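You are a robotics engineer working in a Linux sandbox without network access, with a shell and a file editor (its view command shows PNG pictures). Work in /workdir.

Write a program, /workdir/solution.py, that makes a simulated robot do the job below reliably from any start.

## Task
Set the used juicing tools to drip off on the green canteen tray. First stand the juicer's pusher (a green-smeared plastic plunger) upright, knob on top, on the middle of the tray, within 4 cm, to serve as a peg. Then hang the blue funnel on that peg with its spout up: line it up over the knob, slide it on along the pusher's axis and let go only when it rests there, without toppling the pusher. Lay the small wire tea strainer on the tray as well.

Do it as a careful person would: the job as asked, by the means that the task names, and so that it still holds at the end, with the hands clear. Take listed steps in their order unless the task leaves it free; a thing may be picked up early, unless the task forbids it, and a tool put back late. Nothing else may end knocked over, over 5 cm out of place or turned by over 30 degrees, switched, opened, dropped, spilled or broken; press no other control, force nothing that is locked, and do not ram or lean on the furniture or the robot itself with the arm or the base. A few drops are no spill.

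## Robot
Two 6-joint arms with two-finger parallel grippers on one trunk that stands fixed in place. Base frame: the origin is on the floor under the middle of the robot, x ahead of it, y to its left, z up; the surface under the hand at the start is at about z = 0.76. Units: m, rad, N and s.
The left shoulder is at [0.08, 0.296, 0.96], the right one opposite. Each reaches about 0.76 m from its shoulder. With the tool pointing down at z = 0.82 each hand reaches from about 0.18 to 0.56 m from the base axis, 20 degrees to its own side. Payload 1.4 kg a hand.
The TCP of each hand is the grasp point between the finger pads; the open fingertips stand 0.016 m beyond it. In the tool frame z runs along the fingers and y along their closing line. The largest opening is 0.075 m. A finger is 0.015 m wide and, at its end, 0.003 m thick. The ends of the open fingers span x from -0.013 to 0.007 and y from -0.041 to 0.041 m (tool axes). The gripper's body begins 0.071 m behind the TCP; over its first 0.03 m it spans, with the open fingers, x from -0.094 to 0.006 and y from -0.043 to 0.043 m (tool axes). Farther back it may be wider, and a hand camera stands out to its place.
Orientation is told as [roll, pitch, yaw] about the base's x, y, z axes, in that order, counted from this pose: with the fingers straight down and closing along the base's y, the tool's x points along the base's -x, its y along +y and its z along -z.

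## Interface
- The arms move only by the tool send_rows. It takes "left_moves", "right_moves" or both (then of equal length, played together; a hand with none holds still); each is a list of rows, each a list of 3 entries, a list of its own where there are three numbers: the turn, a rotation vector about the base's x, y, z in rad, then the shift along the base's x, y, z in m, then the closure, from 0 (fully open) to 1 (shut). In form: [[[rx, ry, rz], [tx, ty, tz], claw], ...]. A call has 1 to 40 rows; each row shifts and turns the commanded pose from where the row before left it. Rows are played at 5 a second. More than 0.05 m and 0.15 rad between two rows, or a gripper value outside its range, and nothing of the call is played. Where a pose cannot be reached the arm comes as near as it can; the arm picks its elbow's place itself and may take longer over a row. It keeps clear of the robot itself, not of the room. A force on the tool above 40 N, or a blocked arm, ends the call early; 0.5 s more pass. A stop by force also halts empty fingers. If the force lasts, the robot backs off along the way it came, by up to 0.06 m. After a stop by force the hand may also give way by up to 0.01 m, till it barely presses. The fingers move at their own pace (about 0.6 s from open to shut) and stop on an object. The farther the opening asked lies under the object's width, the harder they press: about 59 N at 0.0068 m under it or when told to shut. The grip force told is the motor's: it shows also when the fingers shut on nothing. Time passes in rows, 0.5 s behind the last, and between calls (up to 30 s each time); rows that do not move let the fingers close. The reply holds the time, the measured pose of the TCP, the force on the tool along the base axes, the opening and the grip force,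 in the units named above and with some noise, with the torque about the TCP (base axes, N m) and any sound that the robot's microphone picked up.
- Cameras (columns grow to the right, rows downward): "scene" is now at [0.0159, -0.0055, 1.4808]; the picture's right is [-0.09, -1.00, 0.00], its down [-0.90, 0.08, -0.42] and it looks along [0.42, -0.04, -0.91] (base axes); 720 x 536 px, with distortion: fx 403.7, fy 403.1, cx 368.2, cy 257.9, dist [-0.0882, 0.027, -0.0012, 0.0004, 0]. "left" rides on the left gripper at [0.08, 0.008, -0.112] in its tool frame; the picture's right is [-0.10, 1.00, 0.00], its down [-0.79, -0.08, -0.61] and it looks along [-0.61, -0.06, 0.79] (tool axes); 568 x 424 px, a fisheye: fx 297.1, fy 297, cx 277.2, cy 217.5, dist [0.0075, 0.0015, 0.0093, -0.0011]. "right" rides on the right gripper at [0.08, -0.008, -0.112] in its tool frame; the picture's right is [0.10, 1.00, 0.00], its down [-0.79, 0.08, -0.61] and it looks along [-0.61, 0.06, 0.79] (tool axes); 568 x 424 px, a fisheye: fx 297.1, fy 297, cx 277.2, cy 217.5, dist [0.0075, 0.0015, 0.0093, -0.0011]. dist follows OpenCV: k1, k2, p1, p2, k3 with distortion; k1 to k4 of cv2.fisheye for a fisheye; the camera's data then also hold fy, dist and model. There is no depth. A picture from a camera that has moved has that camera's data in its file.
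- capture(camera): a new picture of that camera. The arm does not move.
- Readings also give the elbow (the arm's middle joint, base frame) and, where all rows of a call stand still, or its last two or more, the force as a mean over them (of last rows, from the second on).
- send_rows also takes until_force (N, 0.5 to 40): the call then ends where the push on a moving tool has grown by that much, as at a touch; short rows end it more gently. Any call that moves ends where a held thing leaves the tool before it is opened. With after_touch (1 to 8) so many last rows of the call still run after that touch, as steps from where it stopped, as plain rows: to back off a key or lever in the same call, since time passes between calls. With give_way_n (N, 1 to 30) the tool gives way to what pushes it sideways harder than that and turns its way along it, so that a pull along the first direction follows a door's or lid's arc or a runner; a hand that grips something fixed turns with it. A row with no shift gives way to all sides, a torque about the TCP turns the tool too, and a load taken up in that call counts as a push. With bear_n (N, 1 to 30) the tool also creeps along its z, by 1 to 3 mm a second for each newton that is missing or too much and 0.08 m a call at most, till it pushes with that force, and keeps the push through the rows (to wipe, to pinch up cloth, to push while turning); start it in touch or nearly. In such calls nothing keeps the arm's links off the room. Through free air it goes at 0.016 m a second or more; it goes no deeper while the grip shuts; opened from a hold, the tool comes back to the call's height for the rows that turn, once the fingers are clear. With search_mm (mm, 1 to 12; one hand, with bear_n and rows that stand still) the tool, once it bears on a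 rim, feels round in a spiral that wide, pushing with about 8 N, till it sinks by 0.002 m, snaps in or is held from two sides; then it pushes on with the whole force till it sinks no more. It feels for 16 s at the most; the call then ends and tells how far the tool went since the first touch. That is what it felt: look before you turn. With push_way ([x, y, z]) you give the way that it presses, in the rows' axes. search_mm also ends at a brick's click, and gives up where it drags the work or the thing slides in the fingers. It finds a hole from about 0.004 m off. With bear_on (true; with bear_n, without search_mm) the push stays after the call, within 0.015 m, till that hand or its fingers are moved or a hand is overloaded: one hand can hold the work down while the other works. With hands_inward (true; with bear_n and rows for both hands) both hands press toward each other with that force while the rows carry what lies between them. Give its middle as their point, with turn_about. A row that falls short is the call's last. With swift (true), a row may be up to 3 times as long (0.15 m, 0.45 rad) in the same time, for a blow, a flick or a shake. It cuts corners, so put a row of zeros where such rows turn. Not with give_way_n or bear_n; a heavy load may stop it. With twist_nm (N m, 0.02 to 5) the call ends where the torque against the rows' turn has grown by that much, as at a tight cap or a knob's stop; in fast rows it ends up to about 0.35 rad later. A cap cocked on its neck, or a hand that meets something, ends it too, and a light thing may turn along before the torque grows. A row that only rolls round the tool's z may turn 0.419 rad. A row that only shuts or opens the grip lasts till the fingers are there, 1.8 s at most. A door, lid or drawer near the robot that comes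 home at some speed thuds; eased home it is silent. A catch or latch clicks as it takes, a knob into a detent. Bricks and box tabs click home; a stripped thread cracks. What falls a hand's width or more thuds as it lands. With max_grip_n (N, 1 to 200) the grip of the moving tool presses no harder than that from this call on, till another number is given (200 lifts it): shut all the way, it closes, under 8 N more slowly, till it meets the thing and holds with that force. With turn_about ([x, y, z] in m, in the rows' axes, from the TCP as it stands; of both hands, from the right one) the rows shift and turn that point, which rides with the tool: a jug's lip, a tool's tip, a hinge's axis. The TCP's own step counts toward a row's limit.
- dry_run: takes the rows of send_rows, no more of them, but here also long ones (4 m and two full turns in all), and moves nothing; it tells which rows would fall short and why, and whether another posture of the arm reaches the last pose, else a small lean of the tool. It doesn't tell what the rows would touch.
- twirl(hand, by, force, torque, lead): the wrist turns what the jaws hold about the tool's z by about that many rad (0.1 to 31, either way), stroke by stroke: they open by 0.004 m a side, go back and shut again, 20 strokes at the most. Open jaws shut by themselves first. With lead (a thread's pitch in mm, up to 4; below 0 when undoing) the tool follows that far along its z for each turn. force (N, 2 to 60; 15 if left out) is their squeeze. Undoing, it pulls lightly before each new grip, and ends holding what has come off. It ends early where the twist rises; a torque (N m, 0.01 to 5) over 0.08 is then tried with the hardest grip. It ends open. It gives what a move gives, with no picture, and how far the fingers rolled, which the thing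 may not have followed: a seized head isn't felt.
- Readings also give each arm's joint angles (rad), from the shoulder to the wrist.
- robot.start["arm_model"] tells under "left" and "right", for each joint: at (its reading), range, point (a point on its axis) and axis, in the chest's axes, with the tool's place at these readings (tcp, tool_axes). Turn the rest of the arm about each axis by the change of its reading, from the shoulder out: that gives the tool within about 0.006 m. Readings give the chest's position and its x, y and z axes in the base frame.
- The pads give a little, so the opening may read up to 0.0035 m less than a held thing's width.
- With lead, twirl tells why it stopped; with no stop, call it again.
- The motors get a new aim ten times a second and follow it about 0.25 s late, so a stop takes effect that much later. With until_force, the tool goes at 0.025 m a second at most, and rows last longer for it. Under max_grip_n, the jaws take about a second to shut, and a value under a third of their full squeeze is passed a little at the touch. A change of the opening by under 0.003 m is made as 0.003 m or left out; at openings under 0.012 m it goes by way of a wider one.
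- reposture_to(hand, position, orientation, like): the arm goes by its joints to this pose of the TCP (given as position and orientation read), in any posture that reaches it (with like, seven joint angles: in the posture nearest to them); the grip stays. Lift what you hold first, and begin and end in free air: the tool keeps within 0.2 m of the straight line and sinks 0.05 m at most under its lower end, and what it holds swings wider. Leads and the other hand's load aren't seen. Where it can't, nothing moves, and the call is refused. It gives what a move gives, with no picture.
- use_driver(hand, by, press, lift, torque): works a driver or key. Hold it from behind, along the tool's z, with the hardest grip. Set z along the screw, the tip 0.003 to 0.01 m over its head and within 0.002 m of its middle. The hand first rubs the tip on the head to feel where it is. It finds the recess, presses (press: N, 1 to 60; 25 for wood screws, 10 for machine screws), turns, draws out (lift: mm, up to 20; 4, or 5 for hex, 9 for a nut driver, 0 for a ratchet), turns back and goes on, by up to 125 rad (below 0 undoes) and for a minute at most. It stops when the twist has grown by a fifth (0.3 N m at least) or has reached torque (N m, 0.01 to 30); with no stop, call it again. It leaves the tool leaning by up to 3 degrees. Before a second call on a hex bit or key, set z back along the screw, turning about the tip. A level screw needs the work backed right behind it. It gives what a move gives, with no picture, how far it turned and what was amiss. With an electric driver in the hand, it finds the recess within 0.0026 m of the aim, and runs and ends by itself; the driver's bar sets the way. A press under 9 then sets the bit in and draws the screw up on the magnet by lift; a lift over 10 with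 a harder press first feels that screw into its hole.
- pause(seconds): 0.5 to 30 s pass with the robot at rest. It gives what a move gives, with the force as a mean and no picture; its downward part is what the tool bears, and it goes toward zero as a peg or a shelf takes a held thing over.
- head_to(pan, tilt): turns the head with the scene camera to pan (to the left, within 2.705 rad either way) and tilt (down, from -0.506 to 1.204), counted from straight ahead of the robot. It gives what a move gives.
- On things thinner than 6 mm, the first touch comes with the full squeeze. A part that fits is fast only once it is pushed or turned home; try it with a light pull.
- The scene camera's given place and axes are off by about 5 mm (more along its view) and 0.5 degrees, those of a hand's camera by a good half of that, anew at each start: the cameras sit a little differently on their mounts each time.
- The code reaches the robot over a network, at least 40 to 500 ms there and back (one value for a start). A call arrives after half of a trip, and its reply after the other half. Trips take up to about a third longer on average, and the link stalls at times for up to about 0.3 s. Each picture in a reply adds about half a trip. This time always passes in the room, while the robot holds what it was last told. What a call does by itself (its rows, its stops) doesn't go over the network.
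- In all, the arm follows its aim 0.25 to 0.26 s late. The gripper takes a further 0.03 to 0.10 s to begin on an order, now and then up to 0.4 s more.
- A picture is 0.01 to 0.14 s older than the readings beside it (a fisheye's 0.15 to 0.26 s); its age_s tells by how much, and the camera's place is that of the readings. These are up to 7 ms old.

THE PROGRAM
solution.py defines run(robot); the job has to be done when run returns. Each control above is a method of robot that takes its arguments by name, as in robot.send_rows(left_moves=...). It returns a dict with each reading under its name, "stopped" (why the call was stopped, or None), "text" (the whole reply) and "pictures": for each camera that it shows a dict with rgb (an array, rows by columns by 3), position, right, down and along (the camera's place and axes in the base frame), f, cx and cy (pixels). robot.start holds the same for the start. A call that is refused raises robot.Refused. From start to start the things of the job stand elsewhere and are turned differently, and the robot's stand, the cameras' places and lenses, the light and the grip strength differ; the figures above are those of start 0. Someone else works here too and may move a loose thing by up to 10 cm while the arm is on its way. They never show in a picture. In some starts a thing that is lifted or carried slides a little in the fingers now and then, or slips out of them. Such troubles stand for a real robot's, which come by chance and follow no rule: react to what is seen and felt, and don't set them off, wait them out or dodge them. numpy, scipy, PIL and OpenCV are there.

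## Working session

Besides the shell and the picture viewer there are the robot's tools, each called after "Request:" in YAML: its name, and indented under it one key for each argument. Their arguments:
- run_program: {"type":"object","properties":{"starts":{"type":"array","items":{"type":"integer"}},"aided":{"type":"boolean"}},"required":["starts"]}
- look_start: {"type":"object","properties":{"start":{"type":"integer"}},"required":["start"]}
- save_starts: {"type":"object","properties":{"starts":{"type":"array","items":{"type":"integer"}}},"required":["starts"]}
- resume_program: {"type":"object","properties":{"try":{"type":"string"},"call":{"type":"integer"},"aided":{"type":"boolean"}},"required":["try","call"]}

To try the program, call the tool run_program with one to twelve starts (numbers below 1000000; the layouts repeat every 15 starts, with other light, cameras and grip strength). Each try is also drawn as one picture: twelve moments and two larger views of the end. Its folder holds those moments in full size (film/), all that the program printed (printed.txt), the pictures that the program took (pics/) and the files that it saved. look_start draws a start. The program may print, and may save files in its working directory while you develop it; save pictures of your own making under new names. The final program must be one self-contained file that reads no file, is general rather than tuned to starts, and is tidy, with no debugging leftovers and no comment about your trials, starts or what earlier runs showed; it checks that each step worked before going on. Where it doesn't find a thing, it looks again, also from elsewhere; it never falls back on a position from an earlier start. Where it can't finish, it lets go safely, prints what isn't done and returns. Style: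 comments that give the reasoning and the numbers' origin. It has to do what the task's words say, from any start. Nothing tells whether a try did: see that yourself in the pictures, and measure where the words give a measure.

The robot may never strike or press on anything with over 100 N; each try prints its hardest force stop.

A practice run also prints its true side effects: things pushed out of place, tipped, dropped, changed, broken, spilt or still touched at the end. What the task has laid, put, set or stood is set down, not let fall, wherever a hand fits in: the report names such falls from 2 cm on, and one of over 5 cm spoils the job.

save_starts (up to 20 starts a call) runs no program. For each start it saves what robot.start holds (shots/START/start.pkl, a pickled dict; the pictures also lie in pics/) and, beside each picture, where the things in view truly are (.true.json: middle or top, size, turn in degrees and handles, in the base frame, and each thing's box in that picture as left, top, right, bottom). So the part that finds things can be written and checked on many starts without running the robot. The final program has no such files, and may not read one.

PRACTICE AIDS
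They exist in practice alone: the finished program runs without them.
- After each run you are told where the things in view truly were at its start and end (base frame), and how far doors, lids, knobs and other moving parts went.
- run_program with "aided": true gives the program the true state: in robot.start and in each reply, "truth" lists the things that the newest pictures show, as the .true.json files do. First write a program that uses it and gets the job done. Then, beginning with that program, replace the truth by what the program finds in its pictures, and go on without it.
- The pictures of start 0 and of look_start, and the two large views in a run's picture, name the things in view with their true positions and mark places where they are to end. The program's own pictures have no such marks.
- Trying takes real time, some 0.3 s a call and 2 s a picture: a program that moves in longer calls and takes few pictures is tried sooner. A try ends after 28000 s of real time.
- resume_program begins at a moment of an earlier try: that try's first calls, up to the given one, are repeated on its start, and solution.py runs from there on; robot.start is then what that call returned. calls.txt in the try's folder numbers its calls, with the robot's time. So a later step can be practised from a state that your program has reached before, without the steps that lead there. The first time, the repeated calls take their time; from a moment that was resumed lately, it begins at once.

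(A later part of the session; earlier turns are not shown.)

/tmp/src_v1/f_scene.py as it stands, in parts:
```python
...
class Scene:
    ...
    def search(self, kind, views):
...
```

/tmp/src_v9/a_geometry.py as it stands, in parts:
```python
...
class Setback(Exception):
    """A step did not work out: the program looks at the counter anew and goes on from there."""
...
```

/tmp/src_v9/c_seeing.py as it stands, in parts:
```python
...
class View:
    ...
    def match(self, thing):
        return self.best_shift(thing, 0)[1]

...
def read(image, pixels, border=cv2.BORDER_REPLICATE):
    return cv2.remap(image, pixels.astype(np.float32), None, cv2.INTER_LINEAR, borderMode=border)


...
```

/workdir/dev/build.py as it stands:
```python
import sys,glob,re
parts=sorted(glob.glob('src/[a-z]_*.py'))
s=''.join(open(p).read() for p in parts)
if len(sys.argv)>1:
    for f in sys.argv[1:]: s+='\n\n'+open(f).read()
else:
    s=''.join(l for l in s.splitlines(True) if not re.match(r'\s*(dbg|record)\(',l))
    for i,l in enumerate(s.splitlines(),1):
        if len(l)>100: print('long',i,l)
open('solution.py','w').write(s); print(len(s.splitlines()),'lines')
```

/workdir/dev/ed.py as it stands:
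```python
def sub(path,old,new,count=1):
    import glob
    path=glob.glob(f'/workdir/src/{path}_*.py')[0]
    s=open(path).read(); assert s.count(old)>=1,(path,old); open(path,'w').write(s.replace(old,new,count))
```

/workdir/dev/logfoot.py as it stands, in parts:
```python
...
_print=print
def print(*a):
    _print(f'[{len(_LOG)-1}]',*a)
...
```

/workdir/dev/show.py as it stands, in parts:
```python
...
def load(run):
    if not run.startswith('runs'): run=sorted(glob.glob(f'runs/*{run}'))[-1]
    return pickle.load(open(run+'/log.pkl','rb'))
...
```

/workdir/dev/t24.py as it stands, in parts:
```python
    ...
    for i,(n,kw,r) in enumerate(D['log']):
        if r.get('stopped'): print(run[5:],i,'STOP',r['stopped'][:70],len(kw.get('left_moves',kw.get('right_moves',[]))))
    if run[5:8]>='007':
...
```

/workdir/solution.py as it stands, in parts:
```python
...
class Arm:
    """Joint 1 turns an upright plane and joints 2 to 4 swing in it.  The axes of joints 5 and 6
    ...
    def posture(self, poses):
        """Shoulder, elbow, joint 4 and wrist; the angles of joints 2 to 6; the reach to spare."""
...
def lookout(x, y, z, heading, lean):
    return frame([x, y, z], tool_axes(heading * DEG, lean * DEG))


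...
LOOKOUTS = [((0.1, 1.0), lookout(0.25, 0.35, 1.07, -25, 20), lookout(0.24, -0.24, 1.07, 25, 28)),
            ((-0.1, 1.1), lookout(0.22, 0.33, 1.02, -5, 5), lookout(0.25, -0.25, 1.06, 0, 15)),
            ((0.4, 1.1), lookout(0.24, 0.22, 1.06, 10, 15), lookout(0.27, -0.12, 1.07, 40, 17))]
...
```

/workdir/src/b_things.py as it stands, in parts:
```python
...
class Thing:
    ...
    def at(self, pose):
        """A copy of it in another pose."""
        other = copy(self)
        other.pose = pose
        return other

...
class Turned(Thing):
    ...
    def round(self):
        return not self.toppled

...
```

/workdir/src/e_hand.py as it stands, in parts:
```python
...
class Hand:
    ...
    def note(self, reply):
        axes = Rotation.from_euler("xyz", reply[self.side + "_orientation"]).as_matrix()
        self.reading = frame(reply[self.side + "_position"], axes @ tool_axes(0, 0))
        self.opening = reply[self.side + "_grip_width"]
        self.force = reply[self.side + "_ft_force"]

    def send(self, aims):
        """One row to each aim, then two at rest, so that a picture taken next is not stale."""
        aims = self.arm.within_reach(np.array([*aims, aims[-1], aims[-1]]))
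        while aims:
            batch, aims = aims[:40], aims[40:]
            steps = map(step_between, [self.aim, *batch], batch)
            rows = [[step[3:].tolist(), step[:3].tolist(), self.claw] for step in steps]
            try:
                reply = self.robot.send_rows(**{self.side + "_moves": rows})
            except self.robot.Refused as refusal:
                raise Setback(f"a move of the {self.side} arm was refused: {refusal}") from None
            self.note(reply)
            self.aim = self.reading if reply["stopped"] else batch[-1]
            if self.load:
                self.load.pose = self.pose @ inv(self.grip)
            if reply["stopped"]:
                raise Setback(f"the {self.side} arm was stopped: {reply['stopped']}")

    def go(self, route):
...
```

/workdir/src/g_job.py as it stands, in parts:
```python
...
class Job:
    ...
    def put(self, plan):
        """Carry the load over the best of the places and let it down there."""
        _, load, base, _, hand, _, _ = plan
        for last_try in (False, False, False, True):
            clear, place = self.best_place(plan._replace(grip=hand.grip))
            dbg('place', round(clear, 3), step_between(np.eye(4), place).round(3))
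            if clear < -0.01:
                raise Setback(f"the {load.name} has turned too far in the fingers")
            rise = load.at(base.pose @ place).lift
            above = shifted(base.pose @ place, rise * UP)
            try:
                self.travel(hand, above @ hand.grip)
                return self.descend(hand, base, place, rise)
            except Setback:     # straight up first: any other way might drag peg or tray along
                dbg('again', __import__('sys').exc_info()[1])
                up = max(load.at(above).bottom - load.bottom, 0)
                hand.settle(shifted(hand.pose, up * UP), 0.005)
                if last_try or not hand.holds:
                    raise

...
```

View /workdir/runs/026_start99/film.png

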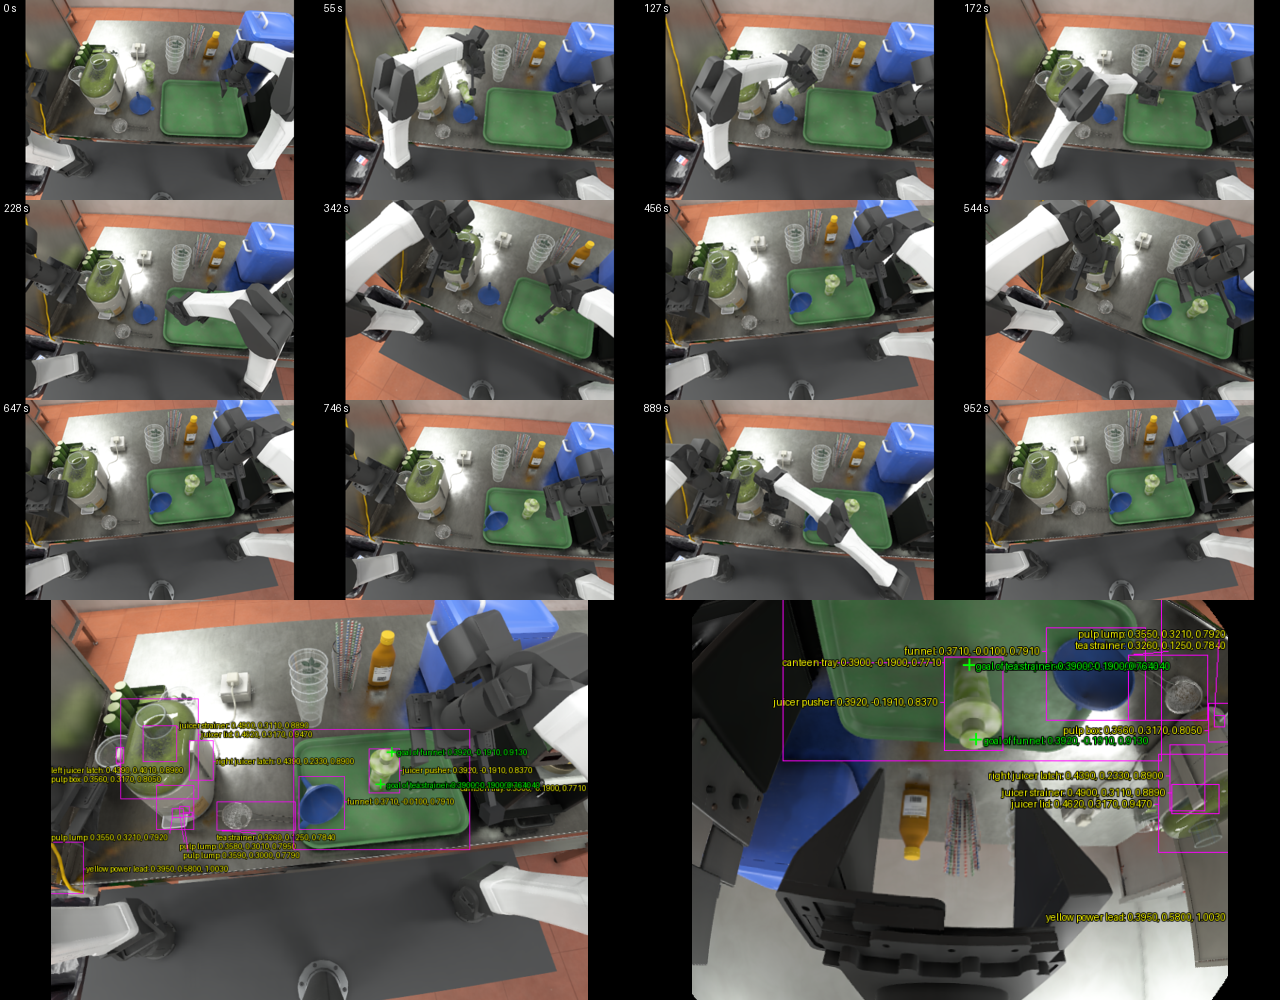

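```bash
cd /workdir; python3 - <<'E'
import pickle,glob,re
for run,calls in (('026_start99',(338,341,342)),('026_start101',(214,215,217,219))):
    D=pickle.load(open(f'runs/{run}/log.pkl','rb'))
    for c in calls:
        t=D['log'][c][2]['text']
        print(run,c,[l for l in t.splitlines() if not re.match(r'(left_|right_(ft|tor|grip|fin|ori|pos)|chest|head|t:)',l)])
# all remarks in all runs
from collections import Counter
C=Counter()
for run in sorted(glob.glob('runs/0*_*/log.pkl'))[-60:]:
    try: D=pickle.load(open(run,'rb'))
    except Exception: continue
    for i,(n,kw,rep) in enumerate(D['log']):
        if n=='send_rows':
            for l in rep['text'].splitlines():
                if not re.match(r'(left_|right_|chest|head|t:)',l): C[(re.sub(r'[-\d.]+','#',l)[:150])]+=1
for k,v in C.most_common(25): print(v,k)
E
```

```text
026_start99 338 ['right_mean force: [-4.17, -7.99, -0.61]', 'right_joint angles: [1.079, 0.913, 0.0, 1.059, 0.846, 1.4, -0.421]', 'right_elbow: [0.168, -0.0977, 1.1209]', "right joints allow a turn about the tool's z of: [2.443, -1.571]"]
026_start99 341 ['right_mean force: [3.31, 5.87, -1.29]', 'right_joint angles: [1.131, 0.721, 0.0, 1.459, 0.628, 1.426, -0.354]', 'right_elbow: [0.143, -0.1242, 1.1579]', "right joints allow a turn about the tool's z of: [2.443, -1.745]"]
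026_start99 342 ['right_mean force: [-4.02, -6.53, 0.6]', 'right_joint angles: [1.096, 0.862, 0.0, 1.29, 0.637, 1.424, -0.382]', 'right_elbow: [0.161, -0.1039, 1.1319]', "right joints allow a turn about the tool's z of: [2.443, -1.571]"]
026_start101 214 ['right_joint angles: [0.956, 0.71, 0.0, 0.808, 1.525, 2.26, 1.475]', 'right_elbow: [0.171, -0.1429, 1.1601]', 'right hand out of reach, approached as far as the arm can: row 14 (row 14: joint 4 at its end (1 is at the shoulder); short by 0.01 m and 0.0 rad)', "right joints allow a turn about the tool's z of: [0.524, 0.0]"]
026_start101 215 ['right_mean force: [-0.78, -1.36, 1.35]', 'right_joint angles: [0.956, 0.827, 0.0, 0.815, 1.386, 2.26, 1.477]', 'right_elbow: [0.1839, -0.1251, 1.139]', "right joints allow a turn about the tool's z of: [0.524, -0.349]"]
026_start101 217 ['right_mean force: [4.37, 9.16, -0.43]', 'right_joint angles: [0.937, 0.92, 0.0, 0.922, 1.201, 2.262, 1.454]', 'right_elbow: [0.196, -0.114, 1.1199]', "right joints allow a turn about the tool's z of: [0.524, -0.873]"]
026_start101 219 ['right_mean force: [3.74, 7.39, 0.12]', 'right_joint angles: [0.909, 0.822, 0.0, 1.105, 1.093, 2.26, 1.421]', 'right_elbow: [0.1911, -0.131, 1.1401]', "right joints allow a turn about the tool's z of: [0.524, -3.491]"]
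7243 left joints allow a turn about the tool's z of: [#, #]
1762 right joints allow a turn about the tool's z of: [#, #]
52 stops so far: #, the hardest at # N
21 left hand out of reach, approached as far as the arm can: row # (row #: joint # at its end (# is at the shoulder); short by # m and # rad)
11 stopped in row # (left hand): the held thing left the tool; the commanded pose is now the measured one
8 left hand out of reach, approached as far as the arm can: row # (row #: the arm would meet the other arm; short by # m and # rad)
7 right hand out of reach, approached as far as the arm can: row # (row #: joint # at its end (# is at the shoulder); short by # m and # rad)
5 stopped in row # (left hand): the force on the tool passed its limit at # N (the readings are from after the stop); the commanded pose is now the meas
3 heard: thud
3 right hand out of reach, approached as far as the arm can: row # (row #: the arm would meet the robot's body; short by # m and # rad)
3 right hand out of reach, approached as far as the arm can: row # (row #: the arm can't take that pose from this posture; short by # m and # rad)
1 stopped in row # (right hand): the held thing left the tool; the commanded pose is now the measured one
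```

```bash
cd /workdir; python3 - <<'E'
import pickle,glob,re,numpy as np
for run in sorted(glob.glob('runs/0*_*/log.pkl'))[-70:]:
    try: D=pickle.load(open(run,'rb'))
    except Exception: continue
    L=D['log']
    for i,(n,kw,rep) in enumerate(L):
        if n=='send_rows' and 'out of reach' in rep['text']:
            l=[l for l in rep['text'].splitlines() if 'out of reach' in l][0]
            rows=list(kw.values())[0]
            m=re.search(r'row (\d+) \(row \d+: (.{0,28}).*short by ([\d.]+) m and ([\d.]+)',l)
            k=int(m[1]); rest=np.sum([r[1] for r in rows[k:]],axis=0) if k<len(rows) else np.zeros(3)
            print(run.split('/')[1],i,l[:1],f'{k}/{len(rows)}',m[2],m[3],m[4],'rest',round(1e3*np.linalg.norm(rest)),'dt',round(rep['t']-L[i-1][2].get('t',np.nan),1),rep['stopped'])
print([k for k in rep])
E
grep -l "out of reach" runs/013_*/* runs/020_*/* 2>/dev/null | head
```

```text
007_start19 197 l 18/20 joint 4 at its end (1 is at  0.009 0.0 rest 0 dt 4.3 None
007_start21 244 l 14/16 joint 4 at its end (1 is at  0.011 0.052 rest 0 dt 3.8 None
007_start22 52 l 5/8 the arm would meet the other 0.01 0.0 rest 10 dt 1.7 None
007_start23 189 l 20/23 joint 4 at its end (1 is at  0.009 0.0 rest 17 dt 4.8 None
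008_start28 241 l 19/22 joint 4 at its end (1 is at  0.01 0.0 rest 0 dt 4.9 None
008_start33 207 l 19/21 joint 4 at its end (1 is at  0.011 0.0 rest 0 dt 4.4 None
008_start36 52 l 20/22 joint 4 at its end (1 is at  0.007 0.017 rest 0 dt 4.7 None
008_start37 30 l 1/3 the arm would meet the other 0.004 0.017 rest 0 dt 1.1 None
008_start37 31 l 1/3 the arm would meet the other 0.004 0.017 rest 0 dt 1.2 None
008_start37 32 l 1/3 the arm would meet the other 0.004 0.017 rest 0 dt 1.1 None
008_start37 33 l 1/3 the arm would meet the other 0.004 0.017 rest 0 dt 1.2 None
008_start37 34 l 1/3 the arm would meet the other 0.004 0.017 rest 0 dt 1.3 None
008_start38 60 l 4/9 the arm would meet the other 0.004 0.0 rest 26 dt 1.6 None
009_start45 55 l 20/22 joint 4 at its end (1 is at  0.011 0.017 rest 0 dt 4.6 None
009_start45 164 l 19/22 joint 4 at its end (1 is at  0.007 0.017 rest 0 dt 4.8 None
010_start49 332 l 19/21 joint 4 at its end (1 is at  0.004 0.0 rest 0 dt 4.7 None
010_start51 278 l 24/27 joint 4 at its end (1 is at  0.01 0.017 rest 0 dt 5.9 None
010_start52 249 r 15/20 joint 4 at its end (1 is at  0.006 0.035 rest 22 dt nan None
010_start52 250 r 2/8 joint 4 at its end (1 is at  0.004 0.035 rest 24 dt 1.2 None
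010_start52 252 r 4/6 joint 4 at its end (1 is at  0.008 0.0 rest 0 dt 1.8 None
010_start52 265 l 2/7 the arm would meet the other 0.011 0.035 rest 73 dt 1.2 None
010_start53 30 l 17/20 joint 4 at its end (1 is at  0.004 0.017 rest 0 dt 4.6 None
010_start54 288 r 3/8 the arm would meet the robot 0.005 0.0 rest 29 dt 1.3 None
011_start55 251 l 17/19 joint 4 at its end (1 is at  0.005 0.017 rest 0 dt 4.2 None
011_start57 226 l 21/23 joint 4 at its end (1 is at  0.004 0.0 rest 0 dt 5.0 None
011_start57 493 l 20/22 joint 4 at its end (1 is at  0.013 0.0 rest 0 dt 4.8 None
011_start59 98 l 21/23 joint 4 at its end (1 is at  0.01 0.017 rest 0 dt 4.9 None
011_start59 270 r 18/20 the arm would meet the robot 0.025 0.052 rest 0 dt nan None
011_start59 273 r 6/10 the arm would meet the robot 0.008 0.017 rest 19 dt nan None
011_start59 280 r 17/19 joint 4 at its end (1 is at  0.025 0.087 rest 0 dt 4.1 None
012_start64 171 l 19/21 joint 4 at its end (1 is at  0.007 0.017 rest 0 dt 4.5 None
012_start66 162 l 18/20 joint 4 at its end (1 is at  0.004 0.0 rest 0 dt 4.4 None
012_start68 199 l 20/23 joint 4 at its end (1 is at  0.009 0.017 rest 0 dt 5.3 None
012_start70 168 l 17/19 joint 4 at its end (1 is at  0.004 0.0 rest 0 dt 4.3 None
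012_start73 178 l 19/21 joint 4 at its end (1 is at  0.007 0.017 rest 0 dt 4.4 None
012_start74 63 l 21/23 joint 4 at its end (1 is at  0.006 0.0 rest 0 dt 4.8 None
025_start91 6 l 4/6 joint 4 at its end (1 is at  0.004 0.017 rest 0 dt 1.4 None
025_start91 7 l 2/7 joint 4 at its end (1 is at  0.011 0.0 rest 23 dt 1.0 None
025_start91 102 l 30/33 joint 4 at its end (1 is at  0.005 0.07 rest 0 dt 7.2 None
026_start101 214 r 14/24 joint 4 at its end (1 is at  0.01 0.0 rest 59 dt nan None
026_start99 267 r 15/17 joint 4 at its end (1 is at  0.005 0.0 rest 0 dt 3.6 None
026_start99 275 r 1/8 joint 4 at its end (1 is at  0.008 0.0 rest 34 dt 0.8 None
026_start99 439 l 3/8 the arm would meet the other 0.021 0.052 rest 65 dt 1.2 None
026_start99 456 r 1/21 the arm can't take that pose 0.008 0.0 rest 387 dt 1.2 None
026_start99 464 r 1/34 the arm can't take that pose 0.023 0.07 rest 13 dt 1.2 None
026_start99 469 r 1/18 the arm can't take that pose 0.025 0.087 rest 360 dt nan None
['stopped', 'text', 'taken', 'truth', 'pictures']
```

```bash
cd /workdir; python3 - <<'E'
import pickle,numpy as np
D=pickle.load(open('runs/026_start101/log.pkl','rb'))
for c in (212,214,215): print(D['log'][c][2]['taken'], D['log'][c][2]['stopped'])
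exec(open('/workdir/dev/ed.py').read())
sub('e','''            self.aim = self.reading if reply["stopped"] else batch[-1]
            if self.load:
                self.load.pose = self.pose @ inv(self.grip)
            if reply["stopped"]:
                raise Setback(f"the {self.side} arm was stopped: {reply['stopped']}")
''','''            # A row that falls short also ends the call, and leaves the aim where the tool is.
            # That does no harm within the routes' margin of the end.
            stop, short = reply["stopped"], "out of reach" in reply["text"]
            self.aim = self.reading if stop or short else batch[-1]
            if self.load:
                self.load.pose = self.pose @ inv(self.grip)
            if stop or norm((self.aim - batch[-1])[:3, 3]) > 0.03:
                raise Setback(f"the {self.side} arm was stopped: {stop or 'out of reach'}")
''')
# where do the short rows at a route's end occur?
import glob
for run,c in (('012_start64',171),('012_start66',162),('012_start74',63),('011_start59',98),('010_start53',30),('009_start45',55),('026_start99',267)):
    D=pickle.load(open(f'runs/{run}/log.pkl','rb')); r=D['log'][c][2]; s='left' if 'left_moves' in D['log'][c][1] else 'right'
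    print(run,r[s+'_position'],r[s+'_joint angles'],[t[:90] for k,t in D['ev'] if c-2<=k<c and t.startswith('route')])
E
```

```text
Traceback (most recent call last):
  File "<stdin>", line 3, in <module>
KeyError: 'taken'
```

```bash
cd /workdir; python3 - <<'E'
import pickle,numpy as np
exec(open('/workdir/dev/ed.py').read())
sub('e','''            self.aim = self.reading if reply["stopped"] else batch[-1]
            if self.load:
                self.load.pose = self.pose @ inv(self.grip)
            if reply["stopped"]:
                raise Setback(f"the {self.side} arm was stopped: {reply['stopped']}")
''','''            # A row that falls short also ends the call, and leaves the aim where the tool is.
            # That does no harm within the routes' margin of the end.
            stop, short = reply["stopped"], "out of reach" in reply["text"]
            self.aim = self.reading if stop or short else batch[-1]
            if self.load:
                self.load.pose = self.pose @ inv(self.grip)
            if stop or norm((self.aim - batch[-1])[:3, 3]) > 0.03:
                raise Setback(f"the {self.side} arm was stopped: {stop or 'out of reach'}")
''')
import glob
for run,c in (('012_start64',171),('012_start66',162),('012_start74',63),('011_start59',98),('010_start53',30),('009_start45',55),('026_start99',267)):
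    D=pickle.load(open(f'runs/{run}/log.pkl','rb')); r=D['log'][c][2]; s='left' if 'left_moves' in D['log'][c][1] else 'right'
    print(run,r[s+'_position'],r[s+'_joint angles'],[t[:90] for k,t in D['ev'] if c-2<=k<c and t.startswith('route')])
E
```

```text
012_start64 [0.2392, 0.3411, 1.0676] [-0.307, -0.346, 0.0, 1.737, 1.527, 1.306, -0.752] ['route [[0.25, 0.35, 1.07]] 0.016 0.03']
012_start66 [0.2422, 0.3438, 1.0675] [-0.326, -0.319, 0.0, 1.721, 1.525, 1.304, -0.689] ['route [[0.25, 0.35, 1.07]] 0.011 0.03']
012_start74 [0.2468, 0.353, 1.0702] [-0.335, -0.298, 0.0, 1.695, 1.524, 1.33, -0.716] ['route [[0.25, 0.35, 1.07]] 0.021 0.03']
011_start59 [0.2468, 0.3489, 1.074] [-0.312, -0.307, 0.0, 1.686, 1.525, 1.34, -0.677] ['route [[0.25, 0.35, 1.07]] 0.019 0.03']
010_start53 [0.2545, 0.3496, 1.0912] [-0.363, -0.316, 0.0, 1.628, 1.522, 1.271, -0.675] ['route [[0.435, 0.146, 1.064], [0.25, 0.35, 1.07], [0.25, 0.35, 1.07]] 0.021 0.03']
009_start45 [0.2382, 0.3246, 1.0875] [-0.223, -0.398, 0.0, 1.693, 1.525, 1.328, -0.614] ['route [[0.25, 0.35, 1.07]] 0.019']
026_start99 [0.3875, -0.1431, 1.1827] [0.328, 0.248, 0.0, 0.75, 1.529, 1.211, -0.38] ['route [[0.366, 0.091, 0.921], [0.391, -0.132, 1.065], [0.391, -0.182, 1.035]] 0.014 0.03']
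```

```bash
cd /workdir; python3 dev/build.py dev/logfoot.py >/dev/null; python3 - <<'E'
import pickle,numpy as np,glob
exec(open('solution.py').read())
for st in (1000,1001,1002):
    S=pickle.load(open(f'shots/{st}/start.pkl','rb'))
    for side,i in (('left',1),('right',2)):
        a=Arm(S,side)
        P=np.array([L[i] for L in LOOKOUTS]+[lookout(0.25,0.35,1.07,-25,24),lookout(0.25,0.35,1.06,-25,23)]*(side=='left'))
        _,ang,sp=a.posture(P); _print(st,side,(a.half_ranges-np.abs(ang-a.centres)).min(1).round(3))
E
```

```text
1000 left [0.047 0.082 0.054 0.082 0.11 ]
1000 right [0.226 0.088 0.142]
1001 left [0.046 0.081 0.054 0.081 0.109]
1001 right [0.226 0.087 0.142]
1002 left [0.046 0.081 0.054 0.081 0.11 ]
1002 right [0.226 0.088 0.142]
```

```bash
cd /workdir; python3 - <<'E'
exec(open('/workdir/dev/ed.py').read())
sub('g','''                up = max(load.at(above).bottom - load.bottom, 0)
''','''                up = np.clip(load.at(above).bottom - load.bottom, 0, rise)
''')
E
python3 dev/build.py dev/logfoot.py
```

```text
1609 lines
```

Request:
run_program:
  starts: [105,106,107,108,109,110,111,112]
  aided: true

```text
start 105: the program ran to its end; ended at 305 s after 209 calls; force stops 0; side effects: none; picture: runs/027_start105/film.png
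truly, at the start (base frame, m): juicer pusher middle [0.542, 0.148, 0.833], turned -156.0 degrees; serving tray top [0.39, -0.14, 0.764], turned -90.0 degrees; funnel middle [0.37, 0.17, 0.822], turned -90.0 degrees; tea strainer middle [0.243, 0.203, 0.784], turned 95.0 degrees; right juicer latch middle [0.44, 0.28, 0.89], turned to 0.0 degrees (shut 0.0, open 28.0); juicer strainer middle [0.489, 0.36, 0.889], turned -89.0 degrees; juicer lid middle [0.461, 0.365, 0.947], turned -89.0 degrees; juicer middle [0.483, 0.366, 0.835], turned -89.0 degrees; juicer cord middle [0.633, 0.269, 0.775]; canteen tray middle [0.39, -0.14, 0.771], turned -90.0 degrees; pulp lump middle [0.358, 0.345, 0.795], turned 162.0 degrees; pulp box middle [0.356, 0.362, 0.805], turned -88.0 degrees; cup sealer middle [0.352, -0.507, 0.97], turned -90.0 degrees; pulp lump middle [0.354, 0.366, 0.791], turned 99.0 degrees; plastic cup middle [0.643, 0.367, 0.823], turned 90.0 degrees; sealer drawer middle [0.316, -0.512, 0.822], slid to 0.0 (shut 0.0, open 0.125)
truly, at the end (base frame, m): juicer pusher middle [0.393, -0.148, 0.837], turned 144.0 degrees; serving tray top [0.39, -0.14, 0.764], turned -90.0 degrees; funnel middle [0.382, -0.149, 0.914], turned -170.0 degrees; tea strainer middle [0.354, -0.011, 0.788], turned -150.0 degrees; juicer lid middle [0.461, 0.365, 0.947], turned -89.0 degrees; right juicer latch middle [0.44, 0.28, 0.89], turned to 0.0 degrees (shut 0.0, open 28.0); left juicer latch middle [0.436, 0.448, 0.89], turned to 0.0 degrees (shut 0.0, open 28.0); pulp lump middle [0.358, 0.345, 0.795], turned 162.0 degrees; pulp box middle [0.356, 0.362, 0.805], turned -88.0 degrees; pulp lump middle [0.354, 0.366, 0.791], turned 99.0 degrees; film roll middle [0.356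, -0.512, 1.152], turned to -0.0 degrees (shut 0.0, open 360.0); juicer strainer middle [0.489, 0.36, 0.889], turned -89.0 degrees; cup sealer middle [0.352, -0.507, 0.97], turned -90.0 degrees; sealer plate middle [0.341, -0.512, 0.944], slid to -0.0 (shut 0.0, open 0.026); pulp lump middle [0.357, 0.374, 0.78], turned -87.0 degrees; yellow power lead middle [0.395, 0.63, 1.003]
truly, parts that move: right juicer latch turns from 0 (shut) to 28 (open) degrees: 0 at the start, 0 to 0 on the way, 0 at the end; sealer drawer slides from 0 (shut) to 125 (open) mm: 0 at the start, 0 to 0 on the way, 0 at the end; sealer power switch turns from -10 (shut) to 10 (open) degrees: -10 at the start, -10 to -10 on the way, -10 at the end; left juicer latch turns from 0 (shut) to 28 (open) degrees: 0 at the start, 0 to 0 on the way, 0 at the end; film roll turns from 0 (shut) to 360 (open) degrees: -0 at the start, -0 to -0 on the way, -0 at the end; sealer plate slides from 0 (shut) to 26 (open) mm: -0 at the start, -0 to -0 on the way, -0 at the end; tool drawer slides from 0 (shut) to 340 (open) mm: 0 at the start, 0 to 0 on the way, 0 at the end; golden syrup bottle flip lid turns from 0 (shut) to 150 (open) degrees: -0 at the start, -0 to -0 on the way, -0 at the end
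[137] Could not lay the strainer on the tray yet: the strainer is not where it was
[209] Done: all three tools are on the tray.

start 106: the program ran to its end; ended at 312 s after 216 calls; force stops 0; side effects: none; picture: runs/027_start106/film.png
truly, at the start (base frame, m): juicer pusher middle [0.694, 0.216, 0.833], turned 151.0 degrees; serving tray top [0.44, -0.09, 0.764], turned -90.0 degrees; funnel middle [0.413, 0.222, 0.822], turned -90.0 degrees; tea strainer middle [0.299, 0.314, 0.784], turned -84.0 degrees; pulp lump middle [0.408, 0.401, 0.795], turned 160.0 degrees; pulp lump middle [0.409, 0.4, 0.779], turned -39.0 degrees; pulp lump middle [0.405, 0.421, 0.792], turned 99.0 degrees; canteen tray middle [0.44, -0.09, 0.771], turned -90.0 degrees; pulp box middle [0.406, 0.417, 0.805], turned -90.0 degrees; right juicer latch middle [0.489, 0.333, 0.89], turned to 0.0 degrees (shut 0.0, open 28.0); pulp lump middle [0.408, 0.429, 0.78], turned -89.0 degrees; pulp lump middle [0.437, 0.433, 0.782], turned 10.0 degrees; juicer lid middle [0.512, 0.417, 0.947], turned -90.0 degrees; sealer drawer middle [0.366, -0.462, 0.822], slid to 0.0 (shut 0.0, open 0.125); cup sealer middle [0.402, -0.457, 0.97], turned -90.0 degrees; juicer middle [0.534, 0.417, 0.835], turned -90.0 degrees
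truly, at the end (base frame, m): juicer pusher middle [0.442, -0.096, 0.837], turned 142.0 degrees; serving tray top [0.44, -0.09, 0.764], turned -90.0 degrees; funnel middle [0.431, -0.093, 0.913], turned 167.0 degrees; tea strainer middle [0.408, 0.034, 0.788], turned -150.0 degrees; film roll middle [0.406, -0.462, 1.152], turned to -0.0 degrees (shut 0.0, open 360.0); sealer plate middle [0.391, -0.462, 0.944], slid to -0.0 (shut 0.0, open 0.026); cup sealer middle [0.402, -0.457, 0.97], turned -90.0 degrees; juicer lid middle [0.512, 0.417, 0.947], turned -90.0 degrees; right juicer latch middle [0.489, 0.333, 0.89], turned to 0.0 degrees (shut 0.0, open 28.0); pulp lump middle [0.408, 0.401, 0.795], turned 160.0 degrees; sealer power switch middle [0.336, -0.547, 1.006], turned to -10.0 degrees (shut -10.0, open 10.0); pulp lump middle [0.405, 0.421, 0.792], turned 99.0 degrees; pulp box middle [0.406, 0.417, 0.805], turned -90.0 degrees; pulp lump middle [0.409, 0.4, 0.779], turned -39.0 degrees; left juicer latch middle [0.489, 0.501, 0.89], turned to 0.0 degrees (shut 0.0, open 28.0); pulp lump middle [0.408, 0.429, 0.78], turned -89.0 degrees
truly, parts that move: right juicer latch turns from 0 (shut) to 28 (open) degrees: 0 at the start, 0 to 0 on the way, 0 at the end; sealer drawer slides from 0 (shut) to 125 (open) mm: 0 at the start, 0 to 0 on the way, 0 at the end; left juicer latch turns from 0 (shut) to 28 (open) degrees: 0 at the start, 0 to 0 on the way, 0 at the end; film roll turns from 0 (shut) to 360 (open) degrees: -0 at the start, -0 to -0 on the way, -0 at the end; sealer power switch turns from -10 (shut) to 10 (open) degrees: -10 at the start, -10 to -10 on the way, -10 at the end; sealer plate slides from 0 (shut) to 26 (open) mm: -0 at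 the start, -0 to -0 on the way, -0 at the end; tool drawer slides from 0 (shut) to 340 (open) mm: 0 at the start, 0 to 0 on the way, 0 at the end; golden syrup bottle flip lid turns from 0 (shut) to 150 (open) degrees: -0 at the start, -0 to -0 on the way, -0 at the end
[72] Could not hang the funnel on the pusher yet: the funnel lies differently
[216] Done: all three tools are on the tray.

start 107: the program ran to its end; ended at 624 s after 486 calls; force stops 0; side effects: none; picture: runs/027_start107/film.png
truly, at the start (base frame, m): juicer pusher middle [0.652, 0.178, 0.833], turned 76.0 degrees; serving tray top [0.49, -0.14, 0.764], turned -90.0 degrees; funnel middle [0.491, 0.176, 0.822], turned -33.0 degrees; tea strainer middle [0.338, 0.186, 0.784], turned 98.0 degrees; pulp lump middle [0.458, 0.351, 0.795], turned 160.0 degrees; pulp lump middle [0.455, 0.371, 0.792], turned 99.0 degrees; pulp lump middle [0.459, 0.35, 0.779], turned -39.0 degrees; pulp box middle [0.456, 0.367, 0.805], turned -90.0 degrees; pulp lump middle [0.488, 0.349, 0.789], turned -108.0 degrees; pulp lump middle [0.487, 0.379, 0.797], turned -149.0 degrees; sealer drawer middle [0.416, -0.512, 0.822], slid to 0.0 (shut 0.0, open 0.125); canteen tray middle [0.49, -0.14, 0.771], turned -90.0 degrees; sealer plate middle [0.441, -0.512, 0.944], slid to -0.0 (shut 0.0, open 0.026); cup sealer middle [0.452, -0.507, 0.97], turned -90.0 degrees; right juicer latch middle [0.539, 0.283, 0.89], turned to 0.0 degrees (shut 0.0, open 28.0); juicer lid middle [0.562, 0.367, 0.947], turned -90.0 degrees
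truly, at the end (base frame, m): juicer pusher middle [0.493, -0.149, 0.837], turned 15.0 degrees; serving tray top [0.49, -0.14, 0.764], turned -90.0 degrees; funnel middle [0.501, -0.154, 0.914], turned -32.0 degrees; tea strainer middle [0.462, 0.003, 0.788], turned -166.0 degrees; juicer lid middle [0.562, 0.367, 0.947], turned -90.0 degrees; pulp lump middle [0.458, 0.351, 0.795], turned 160.0 degrees; pulp lump middle [0.455, 0.371, 0.792], turned 99.0 degrees; right juicer latch middle [0.539, 0.283, 0.89], turned to 0.0 degrees (shut 0.0, open 28.0); film roll middle [0.456, -0.512, 1.152], turned to -0.0 degrees (shut 0.0, open 360.0); pulp box middle [0.456, 0.367, 0.805], turned -90.0 degrees; sealer plate middle [0.441, -0.512, 0.944], slid to -0.0 (shut 0.0, open 0.026); pulp lump middle [0.459, 0.35, 0.779], turned -39.0 degrees; pulp lump middle [0.458, 0.379, 0.78], turned -89.0 degrees; cup sealer middle [0.452, -0.507, 0.97], turned -90.0 degrees; left juicer latch middle [0.539, 0.451, 0.89], turned to 0.0 degrees (shut 0.0, open 28.0); pulp lump middle [0.488, 0.349, 0.789], turned -108.0 degrees
truly, parts that move: sealer drawer slides from 0 (shut) to 125 (open) mm: 0 at the start, 0 to 0 on the way, 0 at the end; sealer plate slides from 0 (shut) to 26 (open) mm: -0 at the start, -0 to -0 on the way, -0 at the end; right juicer latch turns from 0 (shut) to 28 (open) degrees: 0 at the start, 0 to 0 on the way, 0 at the end; film roll turns from 0 (shut) to 360 (open) degrees: -0 at the start, -0 to -0 on the way, -0 at the end; left juicer latch turns from 0 (shut) to 28 (open) degrees: 0 at the start, 0 to 0 on the way, 0 at the end; sealer power switch turns from -10 (shut) to 10 (open) degrees: -10 at the start, -10 to -10 on the way, -10 at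 the end; tool drawer slides from 0 (shut) to 340 (open) mm: 0 at the start, 0 to 0 on the way, 0 at the end
[395] Could not lay the strainer on the tray yet: the strainer does not come to rest in its place
[486] Done: all three tools are on the tray.

start 108: the program ran to its end; ended at 247 s after 188 calls; force stops 0; side effects: none; picture: runs/027_start108/film.png
truly, at the start (base frame, m): juicer pusher middle [0.704, 0.177, 0.833], turned -106.0 degrees; serving tray top [0.49, -0.14, 0.764], turned -90.0 degrees; funnel middle [0.484, 0.17, 0.822], turned 175.0 degrees; tea strainer middle [0.33, 0.194, 0.784], turned -94.0 degrees; pulp lump middle [0.458, 0.351, 0.795], turned 160.0 degrees; pulp lump middle [0.455, 0.371, 0.792], turned 99.0 degrees; pulp lump middle [0.459, 0.35, 0.779], turned -39.0 degrees; pulp box middle [0.456, 0.367, 0.805], turned -90.0 degrees; pulp lump middle [0.488, 0.349, 0.789], turned -108.0 degrees; pulp lump middle [0.487, 0.379, 0.797], turned -149.0 degrees; canteen tray middle [0.49, -0.14, 0.771], turned -90.0 degrees; sealer drawer middle [0.416, -0.512, 0.822], slid to 0.0 (shut 0.0, open 0.125); sealer plate middle [0.441, -0.512, 0.944], slid to -0.0 (shut 0.0, open 0.026); cup sealer middle [0.452, -0.507, 0.97], turned -90.0 degrees; right juicer latch middle [0.539, 0.283, 0.89], turned to 0.0 degrees (shut 0.0, open 28.0); juicer lid middle [0.562, 0.367, 0.947], turned -90.0 degrees
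truly, at the end (base frame, m): juicer pusher middle [0.491, -0.144, 0.837], turned -136.0 degrees; serving tray top [0.49, -0.14, 0.764], turned -90.0 degrees; funnel middle [0.48, -0.143, 0.913], turned 175.0 degrees; tea strainer middle [0.464, -0.005, 0.788], turned -1.0 degrees; juicer lid middle [0.562, 0.367, 0.947], turned -90.0 degrees; pulp lump middle [0.458, 0.351, 0.795], turned 160.0 degrees; pulp lump middle [0.455, 0.371, 0.792], turned 99.0 degrees; pulp box middle [0.456, 0.367, 0.805], turned -90.0 degrees; right juicer latch middle [0.539, 0.283, 0.89], turned to 0.0 degrees (shut 0.0, open 28.0); pulp lump middle [0.458, 0.379, 0.78], turned -89.0 degrees; left juicer latch middle [0.539, 0.451, 0.89], turned to 0.0 degrees (shut 0.0, open 28.0); pulp lump middle [0.459, 0.35, 0.779], turned -39.0 degrees; film roll middle [0.456, -0.512, 1.152], turned to -0.0 degrees (shut 0.0, open 360.0); pulp lump middle [0.487, 0.379, 0.797], turned -149.0 degrees; sealer plate middle [0.441, -0.512, 0.944], slid to -0.0 (shut 0.0, open 0.026); cup sealer middle [0.452, -0.507, 0.97], turned -90.0 degrees
truly, parts that move: sealer drawer slides from 0 (shut) to 125 (open) mm: 0 at the start, 0 to 0 on the way, 0 at the end; sealer plate slides from 0 (shut) to 26 (open) mm: -0 at the start, -0 to -0 on the way, -0 at the end; right juicer latch turns from 0 (shut) to 28 (open) degrees: 0 at the start, 0 to 0 on the way, 0 at the end; film roll turns from 0 (shut) to 360 (open) degrees: -0 at the start, -0 to -0 on the way, -0 at the end; left juicer latch turns from 0 (shut) to 28 (open) degrees: 0 at the start, 0 to 0 on the way, 0 at the end; sealer power switch turns from -10 (shut) to 10 (open) degrees: -10 at the start, -10 to -10 on the way, -10 at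 the end; tool drawer slides from 0 (shut) to 340 (open) mm: 0 at the start, 0 to 0 on the way, 0 at the end
[188] Done: all three tools are on the tray.

start 109: the program ran to its end; ended at 375 s after 212 calls; force stops 0; side effects: none; picture: runs/027_start109/film.png
truly, at the start (base frame, m): juicer pusher middle [0.627, 0.179, 0.833], turned -175.0 degrees; serving tray top [0.44, -0.14, 0.764], turned -90.0 degrees; funnel middle [0.411, 0.183, 0.822], turned -95.0 degrees; tea strainer middle [0.275, 0.307, 0.784], turned 92.0 degrees; pulp lump middle [0.405, 0.371, 0.792], turned 99.0 degrees; pulp box middle [0.406, 0.367, 0.805], turned -90.0 degrees; right juicer latch middle [0.489, 0.283, 0.89], turned to 0.0 degrees (shut 0.0, open 28.0); pulp lump middle [0.408, 0.379, 0.78], turned -89.0 degrees; canteen tray middle [0.44, -0.14, 0.771], turned -90.0 degrees; sealer drawer middle [0.366, -0.512, 0.822], slid to 0.0 (shut 0.0, open 0.125); cup sealer middle [0.402, -0.507, 0.97], turned -90.0 degrees; juicer lid middle [0.512, 0.367, 0.947], turned -90.0 degrees; juicer middle [0.534, 0.367, 0.835], turned -90.0 degrees; tool drawer middle [0.438, 0.2, 0.647], slid to 0.0 (shut 0.0, open 0.34); film roll middle [0.406, -0.512, 1.152], turned to -0.0 degrees (shut 0.0, open 360.0); plastic cup middle [0.541, 0.504, 0.823], turned 110.0 degrees
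truly, at the end (base frame, m): juicer pusher middle [0.44, -0.144, 0.837], turned 110.0 degrees; serving tray top [0.44, -0.14, 0.764], turned -90.0 degrees; funnel middle [0.43, -0.144, 0.914], turned -176.0 degrees; tea strainer middle [0.408, -0.013, 0.788], turned -150.0 degrees; juicer lid middle [0.512, 0.367, 0.947], turned -90.0 degrees; right juicer latch middle [0.489, 0.283, 0.89], turned to 0.0 degrees (shut 0.0, open 28.0); pulp lump middle [0.408, 0.351, 0.795], turned 160.0 degrees; pulp lump middle [0.405, 0.371, 0.792], turned 99.0 degrees; pulp box middle [0.406, 0.367, 0.805], turned -90.0 degrees; left juicer latch middle [0.489, 0.451, 0.89], turned to 0.0 degrees (shut 0.0, open 28.0); film roll middle [0.406, -0.512, 1.152], turned to -0.0 degrees (shut 0.0, open 360.0); pulp lump middle [0.408, 0.379, 0.78], turned -89.0 degrees; sealer plate middle [0.391, -0.512, 0.944], slid to -0.0 (shut 0.0, open 0.026); cup sealer middle [0.402, -0.507, 0.97], turned -90.0 degrees; pulp lump middle [0.437, 0.383, 0.782], turned 10.0 degrees; juicer strainer middle [0.54, 0.361, 0.889], turned -90.0 degrees
truly, parts that move: right juicer latch turns from 0 (shut) to 28 (open) degrees: 0 at the start, 0 to 0 on the way, 0 at the end; sealer drawer slides from 0 (shut) to 125 (open) mm: 0 at the start, 0 to 0 on the way, 0 at the end; tool drawer slides from 0 (shut) to 340 (open) mm: 0 at the start, 0 to 0 on the way, 0 at the end; film roll turns from 0 (shut) to 360 (open) degrees: -0 at the start, -0 to -0 on the way, -0 at the end; left juicer latch turns from 0 (shut) to 28 (open) degrees: 0 at the start, 0 to 0 on the way, 0 at the end; sealer power switch turns from -10 (shut) to 10 (open) degrees: -10 at the start, -10 to -10 on the way, -10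 at the end; sealer plate slides from 0 (shut) to 26 (open) mm: -0 at the start, -0 to -0 on the way, -0 at the end; golden syrup bottle flip lid turns from 0 (shut) to 150 (open) degrees: -0 at the start, -0 to -0 on the way, -0 at the end
[22] Could not stand the pusher on the middle of the tray yet: the left arm was stopped: stopped in row 7 (left hand): the held thing left the tool; the commanded pose is now the measured one
[212] Done: all three tools are on the tray.

start 110: the program ran to its end; ended at 264 s after 192 calls; force stops 0; side effects: none; picture: runs/027_start110/film.png
truly, at the start (base frame, m): juicer pusher middle [0.67, 0.2, 0.833], turned 9.0 degrees; serving tray top [0.44, -0.09, 0.764], turned -90.0 degrees; funnel middle [0.426, 0.241, 0.822], turned 177.0 degrees; tea strainer middle [0.3, 0.26, 0.784], turned -90.0 degrees; pulp lump middle [0.405, 0.421, 0.792], turned 99.0 degrees; canteen tray middle [0.44, -0.09, 0.771], turned -90.0 degrees; pulp box middle [0.406, 0.417, 0.805], turned -90.0 degrees; right juicer latch middle [0.489, 0.333, 0.89], turned to 0.0 degrees (shut 0.0, open 28.0); pulp lump middle [0.408, 0.429, 0.78], turned -89.0 degrees; juicer lid middle [0.512, 0.417, 0.947], turned -90.0 degrees; sealer drawer middle [0.366, -0.462, 0.822], slid to 0.0 (shut 0.0, open 0.125); cup sealer middle [0.402, -0.457, 0.97], turned -90.0 degrees; juicer middle [0.534, 0.417, 0.835], turned -90.0 degrees; juicer strainer middle [0.54, 0.411, 0.889], turned -90.0 degrees; tool drawer middle [0.438, 0.25, 0.647], slid to 0.0 (shut 0.0, open 0.34); plastic cup middle [0.541, 0.554, 0.823], turned 110.0 degrees
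truly, at the end (base frame, m): juicer pusher middle [0.443, -0.095, 0.837], turned 10.0 degrees; serving tray top [0.44, -0.09, 0.764], turned -90.0 degrees; funnel middle [0.444, -0.084, 0.914], turned 77.0 degrees; tea strainer middle [0.406, 0.038, 0.788], turned -150.0 degrees; film roll middle [0.406, -0.462, 1.152], turned to -0.0 degrees (shut 0.0, open 360.0); juicer lid middle [0.512, 0.417, 0.947], turned -90.0 degrees; sealer plate middle [0.391, -0.462, 0.944], slid to -0.0 (shut 0.0, open 0.026); cup sealer middle [0.402, -0.457, 0.97], turned -90.0 degrees; right juicer latch middle [0.489, 0.333, 0.89], turned to 0.0 degrees (shut 0.0, open 28.0); pulp lump middle [0.408, 0.401, 0.795], turned 160.0 degrees; pulp lump middle [0.405, 0.421, 0.792], turned 99.0 degrees; pulp box middle [0.406, 0.417, 0.805], turned -90.0 degrees; sealer power switch middle [0.336, -0.547, 1.006], turned to -10.0 degrees (shut -10.0, open 10.0); left juicer latch middle [0.489, 0.501, 0.89], turned to 0.0 degrees (shut 0.0, open 28.0); pulp lump middle [0.409, 0.4, 0.779], turned -39.0 degrees; pulp lump middle [0.408, 0.429, 0.78], turned -89.0 degrees
truly, parts that move: right juicer latch turns from 0 (shut) to 28 (open) degrees: 0 at the start, 0 to 0 on the way, 0 at the end; sealer drawer slides from 0 (shut) to 125 (open) mm: 0 at the start, 0 to 0 on the way, 0 at the end; tool drawer slides from 0 (shut) to 340 (open) mm: 0 at the start, 0 to 0 on the way, 0 at the end; film roll turns from 0 (shut) to 360 (open) degrees: -0 at the start, -0 to -0 on the way, -0 at the end; left juicer latch turns from 0 (shut) to 28 (open) degrees: 0 at the start, 0 to 0 on the way, 0 at the end; sealer power switch turns from -10 (shut) to 10 (open) degrees: -10 at the start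, -10 to -10 on the way, -10 at the end; sealer plate slides from 0 (shut) to 26 (open) mm: -0 at the start, -0 to -0 on the way, -0 at the end; golden syrup bottle flip lid turns from 0 (shut) to 150 (open) degrees: -0 at the start, -0 to -0 on the way, -0 at the end
[192] Done: all three tools are on the tray.

start 111: the program ran to its end; ended at 269 s after 197 calls; force stops 0; side effects: none; picture: runs/027_start111/film.png
truly, at the start (base frame, m): juicer pusher middle [0.736, 0.2, 0.833], turned 17.0 degrees; serving tray top [0.49, -0.09, 0.764], turned -90.0 degrees; funnel middle [0.508, 0.229, 0.822], turned -32.0 degrees; tea strainer middle [0.329, 0.365, 0.784], turned -93.0 degrees; canteen tray middle [0.49, -0.09, 0.771], turned -90.0 degrees; pulp lump middle [0.455, 0.421, 0.792], turned 99.0 degrees; pulp box middle [0.456, 0.417, 0.805], turned -90.0 degrees; pulp lump middle [0.458, 0.429, 0.78], turned -89.0 degrees; right juicer latch middle [0.539, 0.333, 0.89], turned to 0.0 degrees (shut 0.0, open 28.0); sealer drawer middle [0.416, -0.462, 0.822], slid to 0.0 (shut 0.0, open 0.125); sealer plate middle [0.441, -0.462, 0.944], slid to -0.0 (shut 0.0, open 0.026); cup sealer middle [0.452, -0.457, 0.97], turned -90.0 degrees; juicer lid middle [0.562, 0.417, 0.947], turned -90.0 degrees; juicer middle [0.584, 0.417, 0.835], turned -90.0 degrees; juicer strainer middle [0.59, 0.411, 0.889], turned -90.0 degrees; tool drawer middle [0.488, 0.25, 0.647], slid to 0.0 (shut 0.0, open 0.34)
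truly, at the end (base frame, m): juicer pusher middle [0.492, -0.094, 0.837], turned 16.0 degrees; serving tray top [0.49, -0.09, 0.764], turned -90.0 degrees; funnel middle [0.492, -0.103, 0.914], turned -81.0 degrees; tea strainer middle [0.457, 0.039, 0.788], turned -151.0 degrees; film roll middle [0.456, -0.462, 1.152], turned to -0.0 degrees (shut 0.0, open 360.0); sealer plate middle [0.441, -0.462, 0.944], slid to -0.0 (shut 0.0, open 0.026); cup sealer middle [0.452, -0.457, 0.97], turned -90.0 degrees; right juicer latch middle [0.539, 0.333, 0.89], turned to 0.0 degrees (shut 0.0, open 28.0); sealer power switch middle [0.386, -0.547, 1.006], turned to -10.0 degrees (shut -10.0, open 10.0); juicer lid middle [0.562, 0.417, 0.947], turned -90.0 degrees; pulp lump middle [0.458, 0.401, 0.795], turned 160.0 degrees; pulp lump middle [0.455, 0.421, 0.792], turned 99.0 degrees; pulp box middle [0.456, 0.417, 0.805], turned -90.0 degrees; pulp lump middle [0.459, 0.4, 0.779], turned -39.0 degrees; pulp lump middle [0.458, 0.429, 0.78], turned -89.0 degrees; pulp lump middle [0.488, 0.399, 0.789], turned -108.0 degrees
truly, parts that move: right juicer latch turns from 0 (shut) to 28 (open) degrees: 0 at the start, 0 to 0 on the way, 0 at the end; sealer drawer slides from 0 (shut) to 125 (open) mm: 0 at the start, 0 to 0 on the way, 0 at the end; sealer plate slides from 0 (shut) to 26 (open) mm: -0 at the start, -0 to -0 on the way, -0 at the end; tool drawer slides from 0 (shut) to 340 (open) mm: 0 at the start, 0 to 0 on the way, 0 at the end; film roll turns from 0 (shut) to 360 (open) degrees: -0 at the start, -0 to -0 on the way, -0 at the end; sealer power switch turns from -10 (shut) to 10 (open) degrees: -10 at the start, -10 to -10 on the way, -10 at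 the end; left juicer latch turns from 0 (shut) to 28 (open) degrees: 0 at the start, 0 to 0 on the way, 0 at the end
[197] Done: all three tools are on the tray.

start 112: the program ran to its end; ended at 386 s after 208 calls; force stops 0; side effects: none; picture: runs/027_start112/film.png
truly, at the start (base frame, m): juicer pusher middle [0.517, 0.143, 0.833], turned -174.0 degrees; serving tray top [0.39, -0.19, 0.764], turned -90.0 degrees; funnel middle [0.362, 0.147, 0.822], turned 86.0 degrees; tea strainer middle [0.25, 0.16, 0.784], turned -90.0 degrees; canteen tray middle [0.39, -0.19, 0.771], turned -90.0 degrees; yellow power lead middle [0.395, 0.58, 1.003]; left juicer latch middle [0.439, 0.401, 0.89], turned to 0.0 degrees (shut 0.0, open 28.0); juicer lid middle [0.462, 0.317, 0.947], turned -90.0 degrees; sealer plate middle [0.341, -0.562, 0.944], slid to -0.0 (shut 0.0, open 0.026); cup sealer middle [0.352, -0.557, 0.97], turned -90.0 degrees; sealer drawer middle [0.316, -0.562, 0.822], slid to 0.0 (shut 0.0, open 0.125); pulp lump middle [0.355, 0.321, 0.792], turned 99.0 degrees; pulp box middle [0.356, 0.317, 0.805], turned -90.0 degrees; pulp lump middle [0.358, 0.329, 0.78], turned -89.0 degrees; pulp lump middle [0.358, 0.301, 0.795], turned 160.0 degrees; juicer strainer middle [0.49, 0.311, 0.889], turned -90.0 degrees
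truly, at the end (base frame, m): juicer pusher middle [0.393, -0.191, 0.837], turned 104.0 degrees; serving tray top [0.39, -0.19, 0.764], turned -90.0 degrees; funnel middle [0.395, -0.182, 0.914], turned 74.0 degrees; tea strainer middle [0.363, -0.073, 0.788], turned 15.0 degrees; juicer lid middle [0.462, 0.317, 0.947], turned -90.0 degrees; left juicer latch middle [0.439, 0.401, 0.89], turned to 0.0 degrees (shut 0.0, open 28.0); yellow power lead middle [0.395, 0.58, 1.003]; right juicer latch middle [0.439, 0.233, 0.89], turned to 0.0 degrees (shut 0.0, open 28.0); juicer strainer middle [0.49, 0.311, 0.889], turned -90.0 degrees; pulp box middle [0.357, 0.317, 0.805], turned -90.0 degrees; pulp lump middle [0.355, 0.321, 0.791], turned 98.0 degrees; pulp lump middle [0.358, 0.301, 0.795], turned 160.0 degrees; pulp lump middle [0.358, 0.329, 0.78], turned -88.0 degrees; juicer middle [0.484, 0.317, 0.835], turned -90.0 degrees; canteen tray middle [0.39, -0.19, 0.771], turned -90.0 degrees; film roll middle [0.356, -0.562, 1.152], turned to -0.0 degrees (shut 0.0, open 360.0)
truly, parts that move: left juicer latch turns from 0 (shut) to 28 (open) degrees: 0 at the start, 0 to 0 on the way, 0 at the end; sealer plate slides from 0 (shut) to 26 (open) mm: -0 at the start, -0 to -0 on the way, -0 at the end; sealer drawer slides from 0 (shut) to 125 (open) mm: 0 at the start, 0 to 0 on the way, 0 at the end; right juicer latch turns from 0 (shut) to 28 (open) degrees: 0 at the start, 0 to 0 on the way, 0 at the end; film roll turns from 0 (shut) to 360 (open) degrees: -0 at the start, -0 to -0 on the way, -0 at the end; golden syrup bottle flip lid turns from 0 (shut) to 150 (open) degrees: -0 at the start, -0 to -0 on the way, -0 at the end; tool drawer slides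 from 0 (shut) to 340 (open) mm: 0 at the start, 0 to 0 on the way, 0 at the end
[208] Done: all three tools are on the tray.
```

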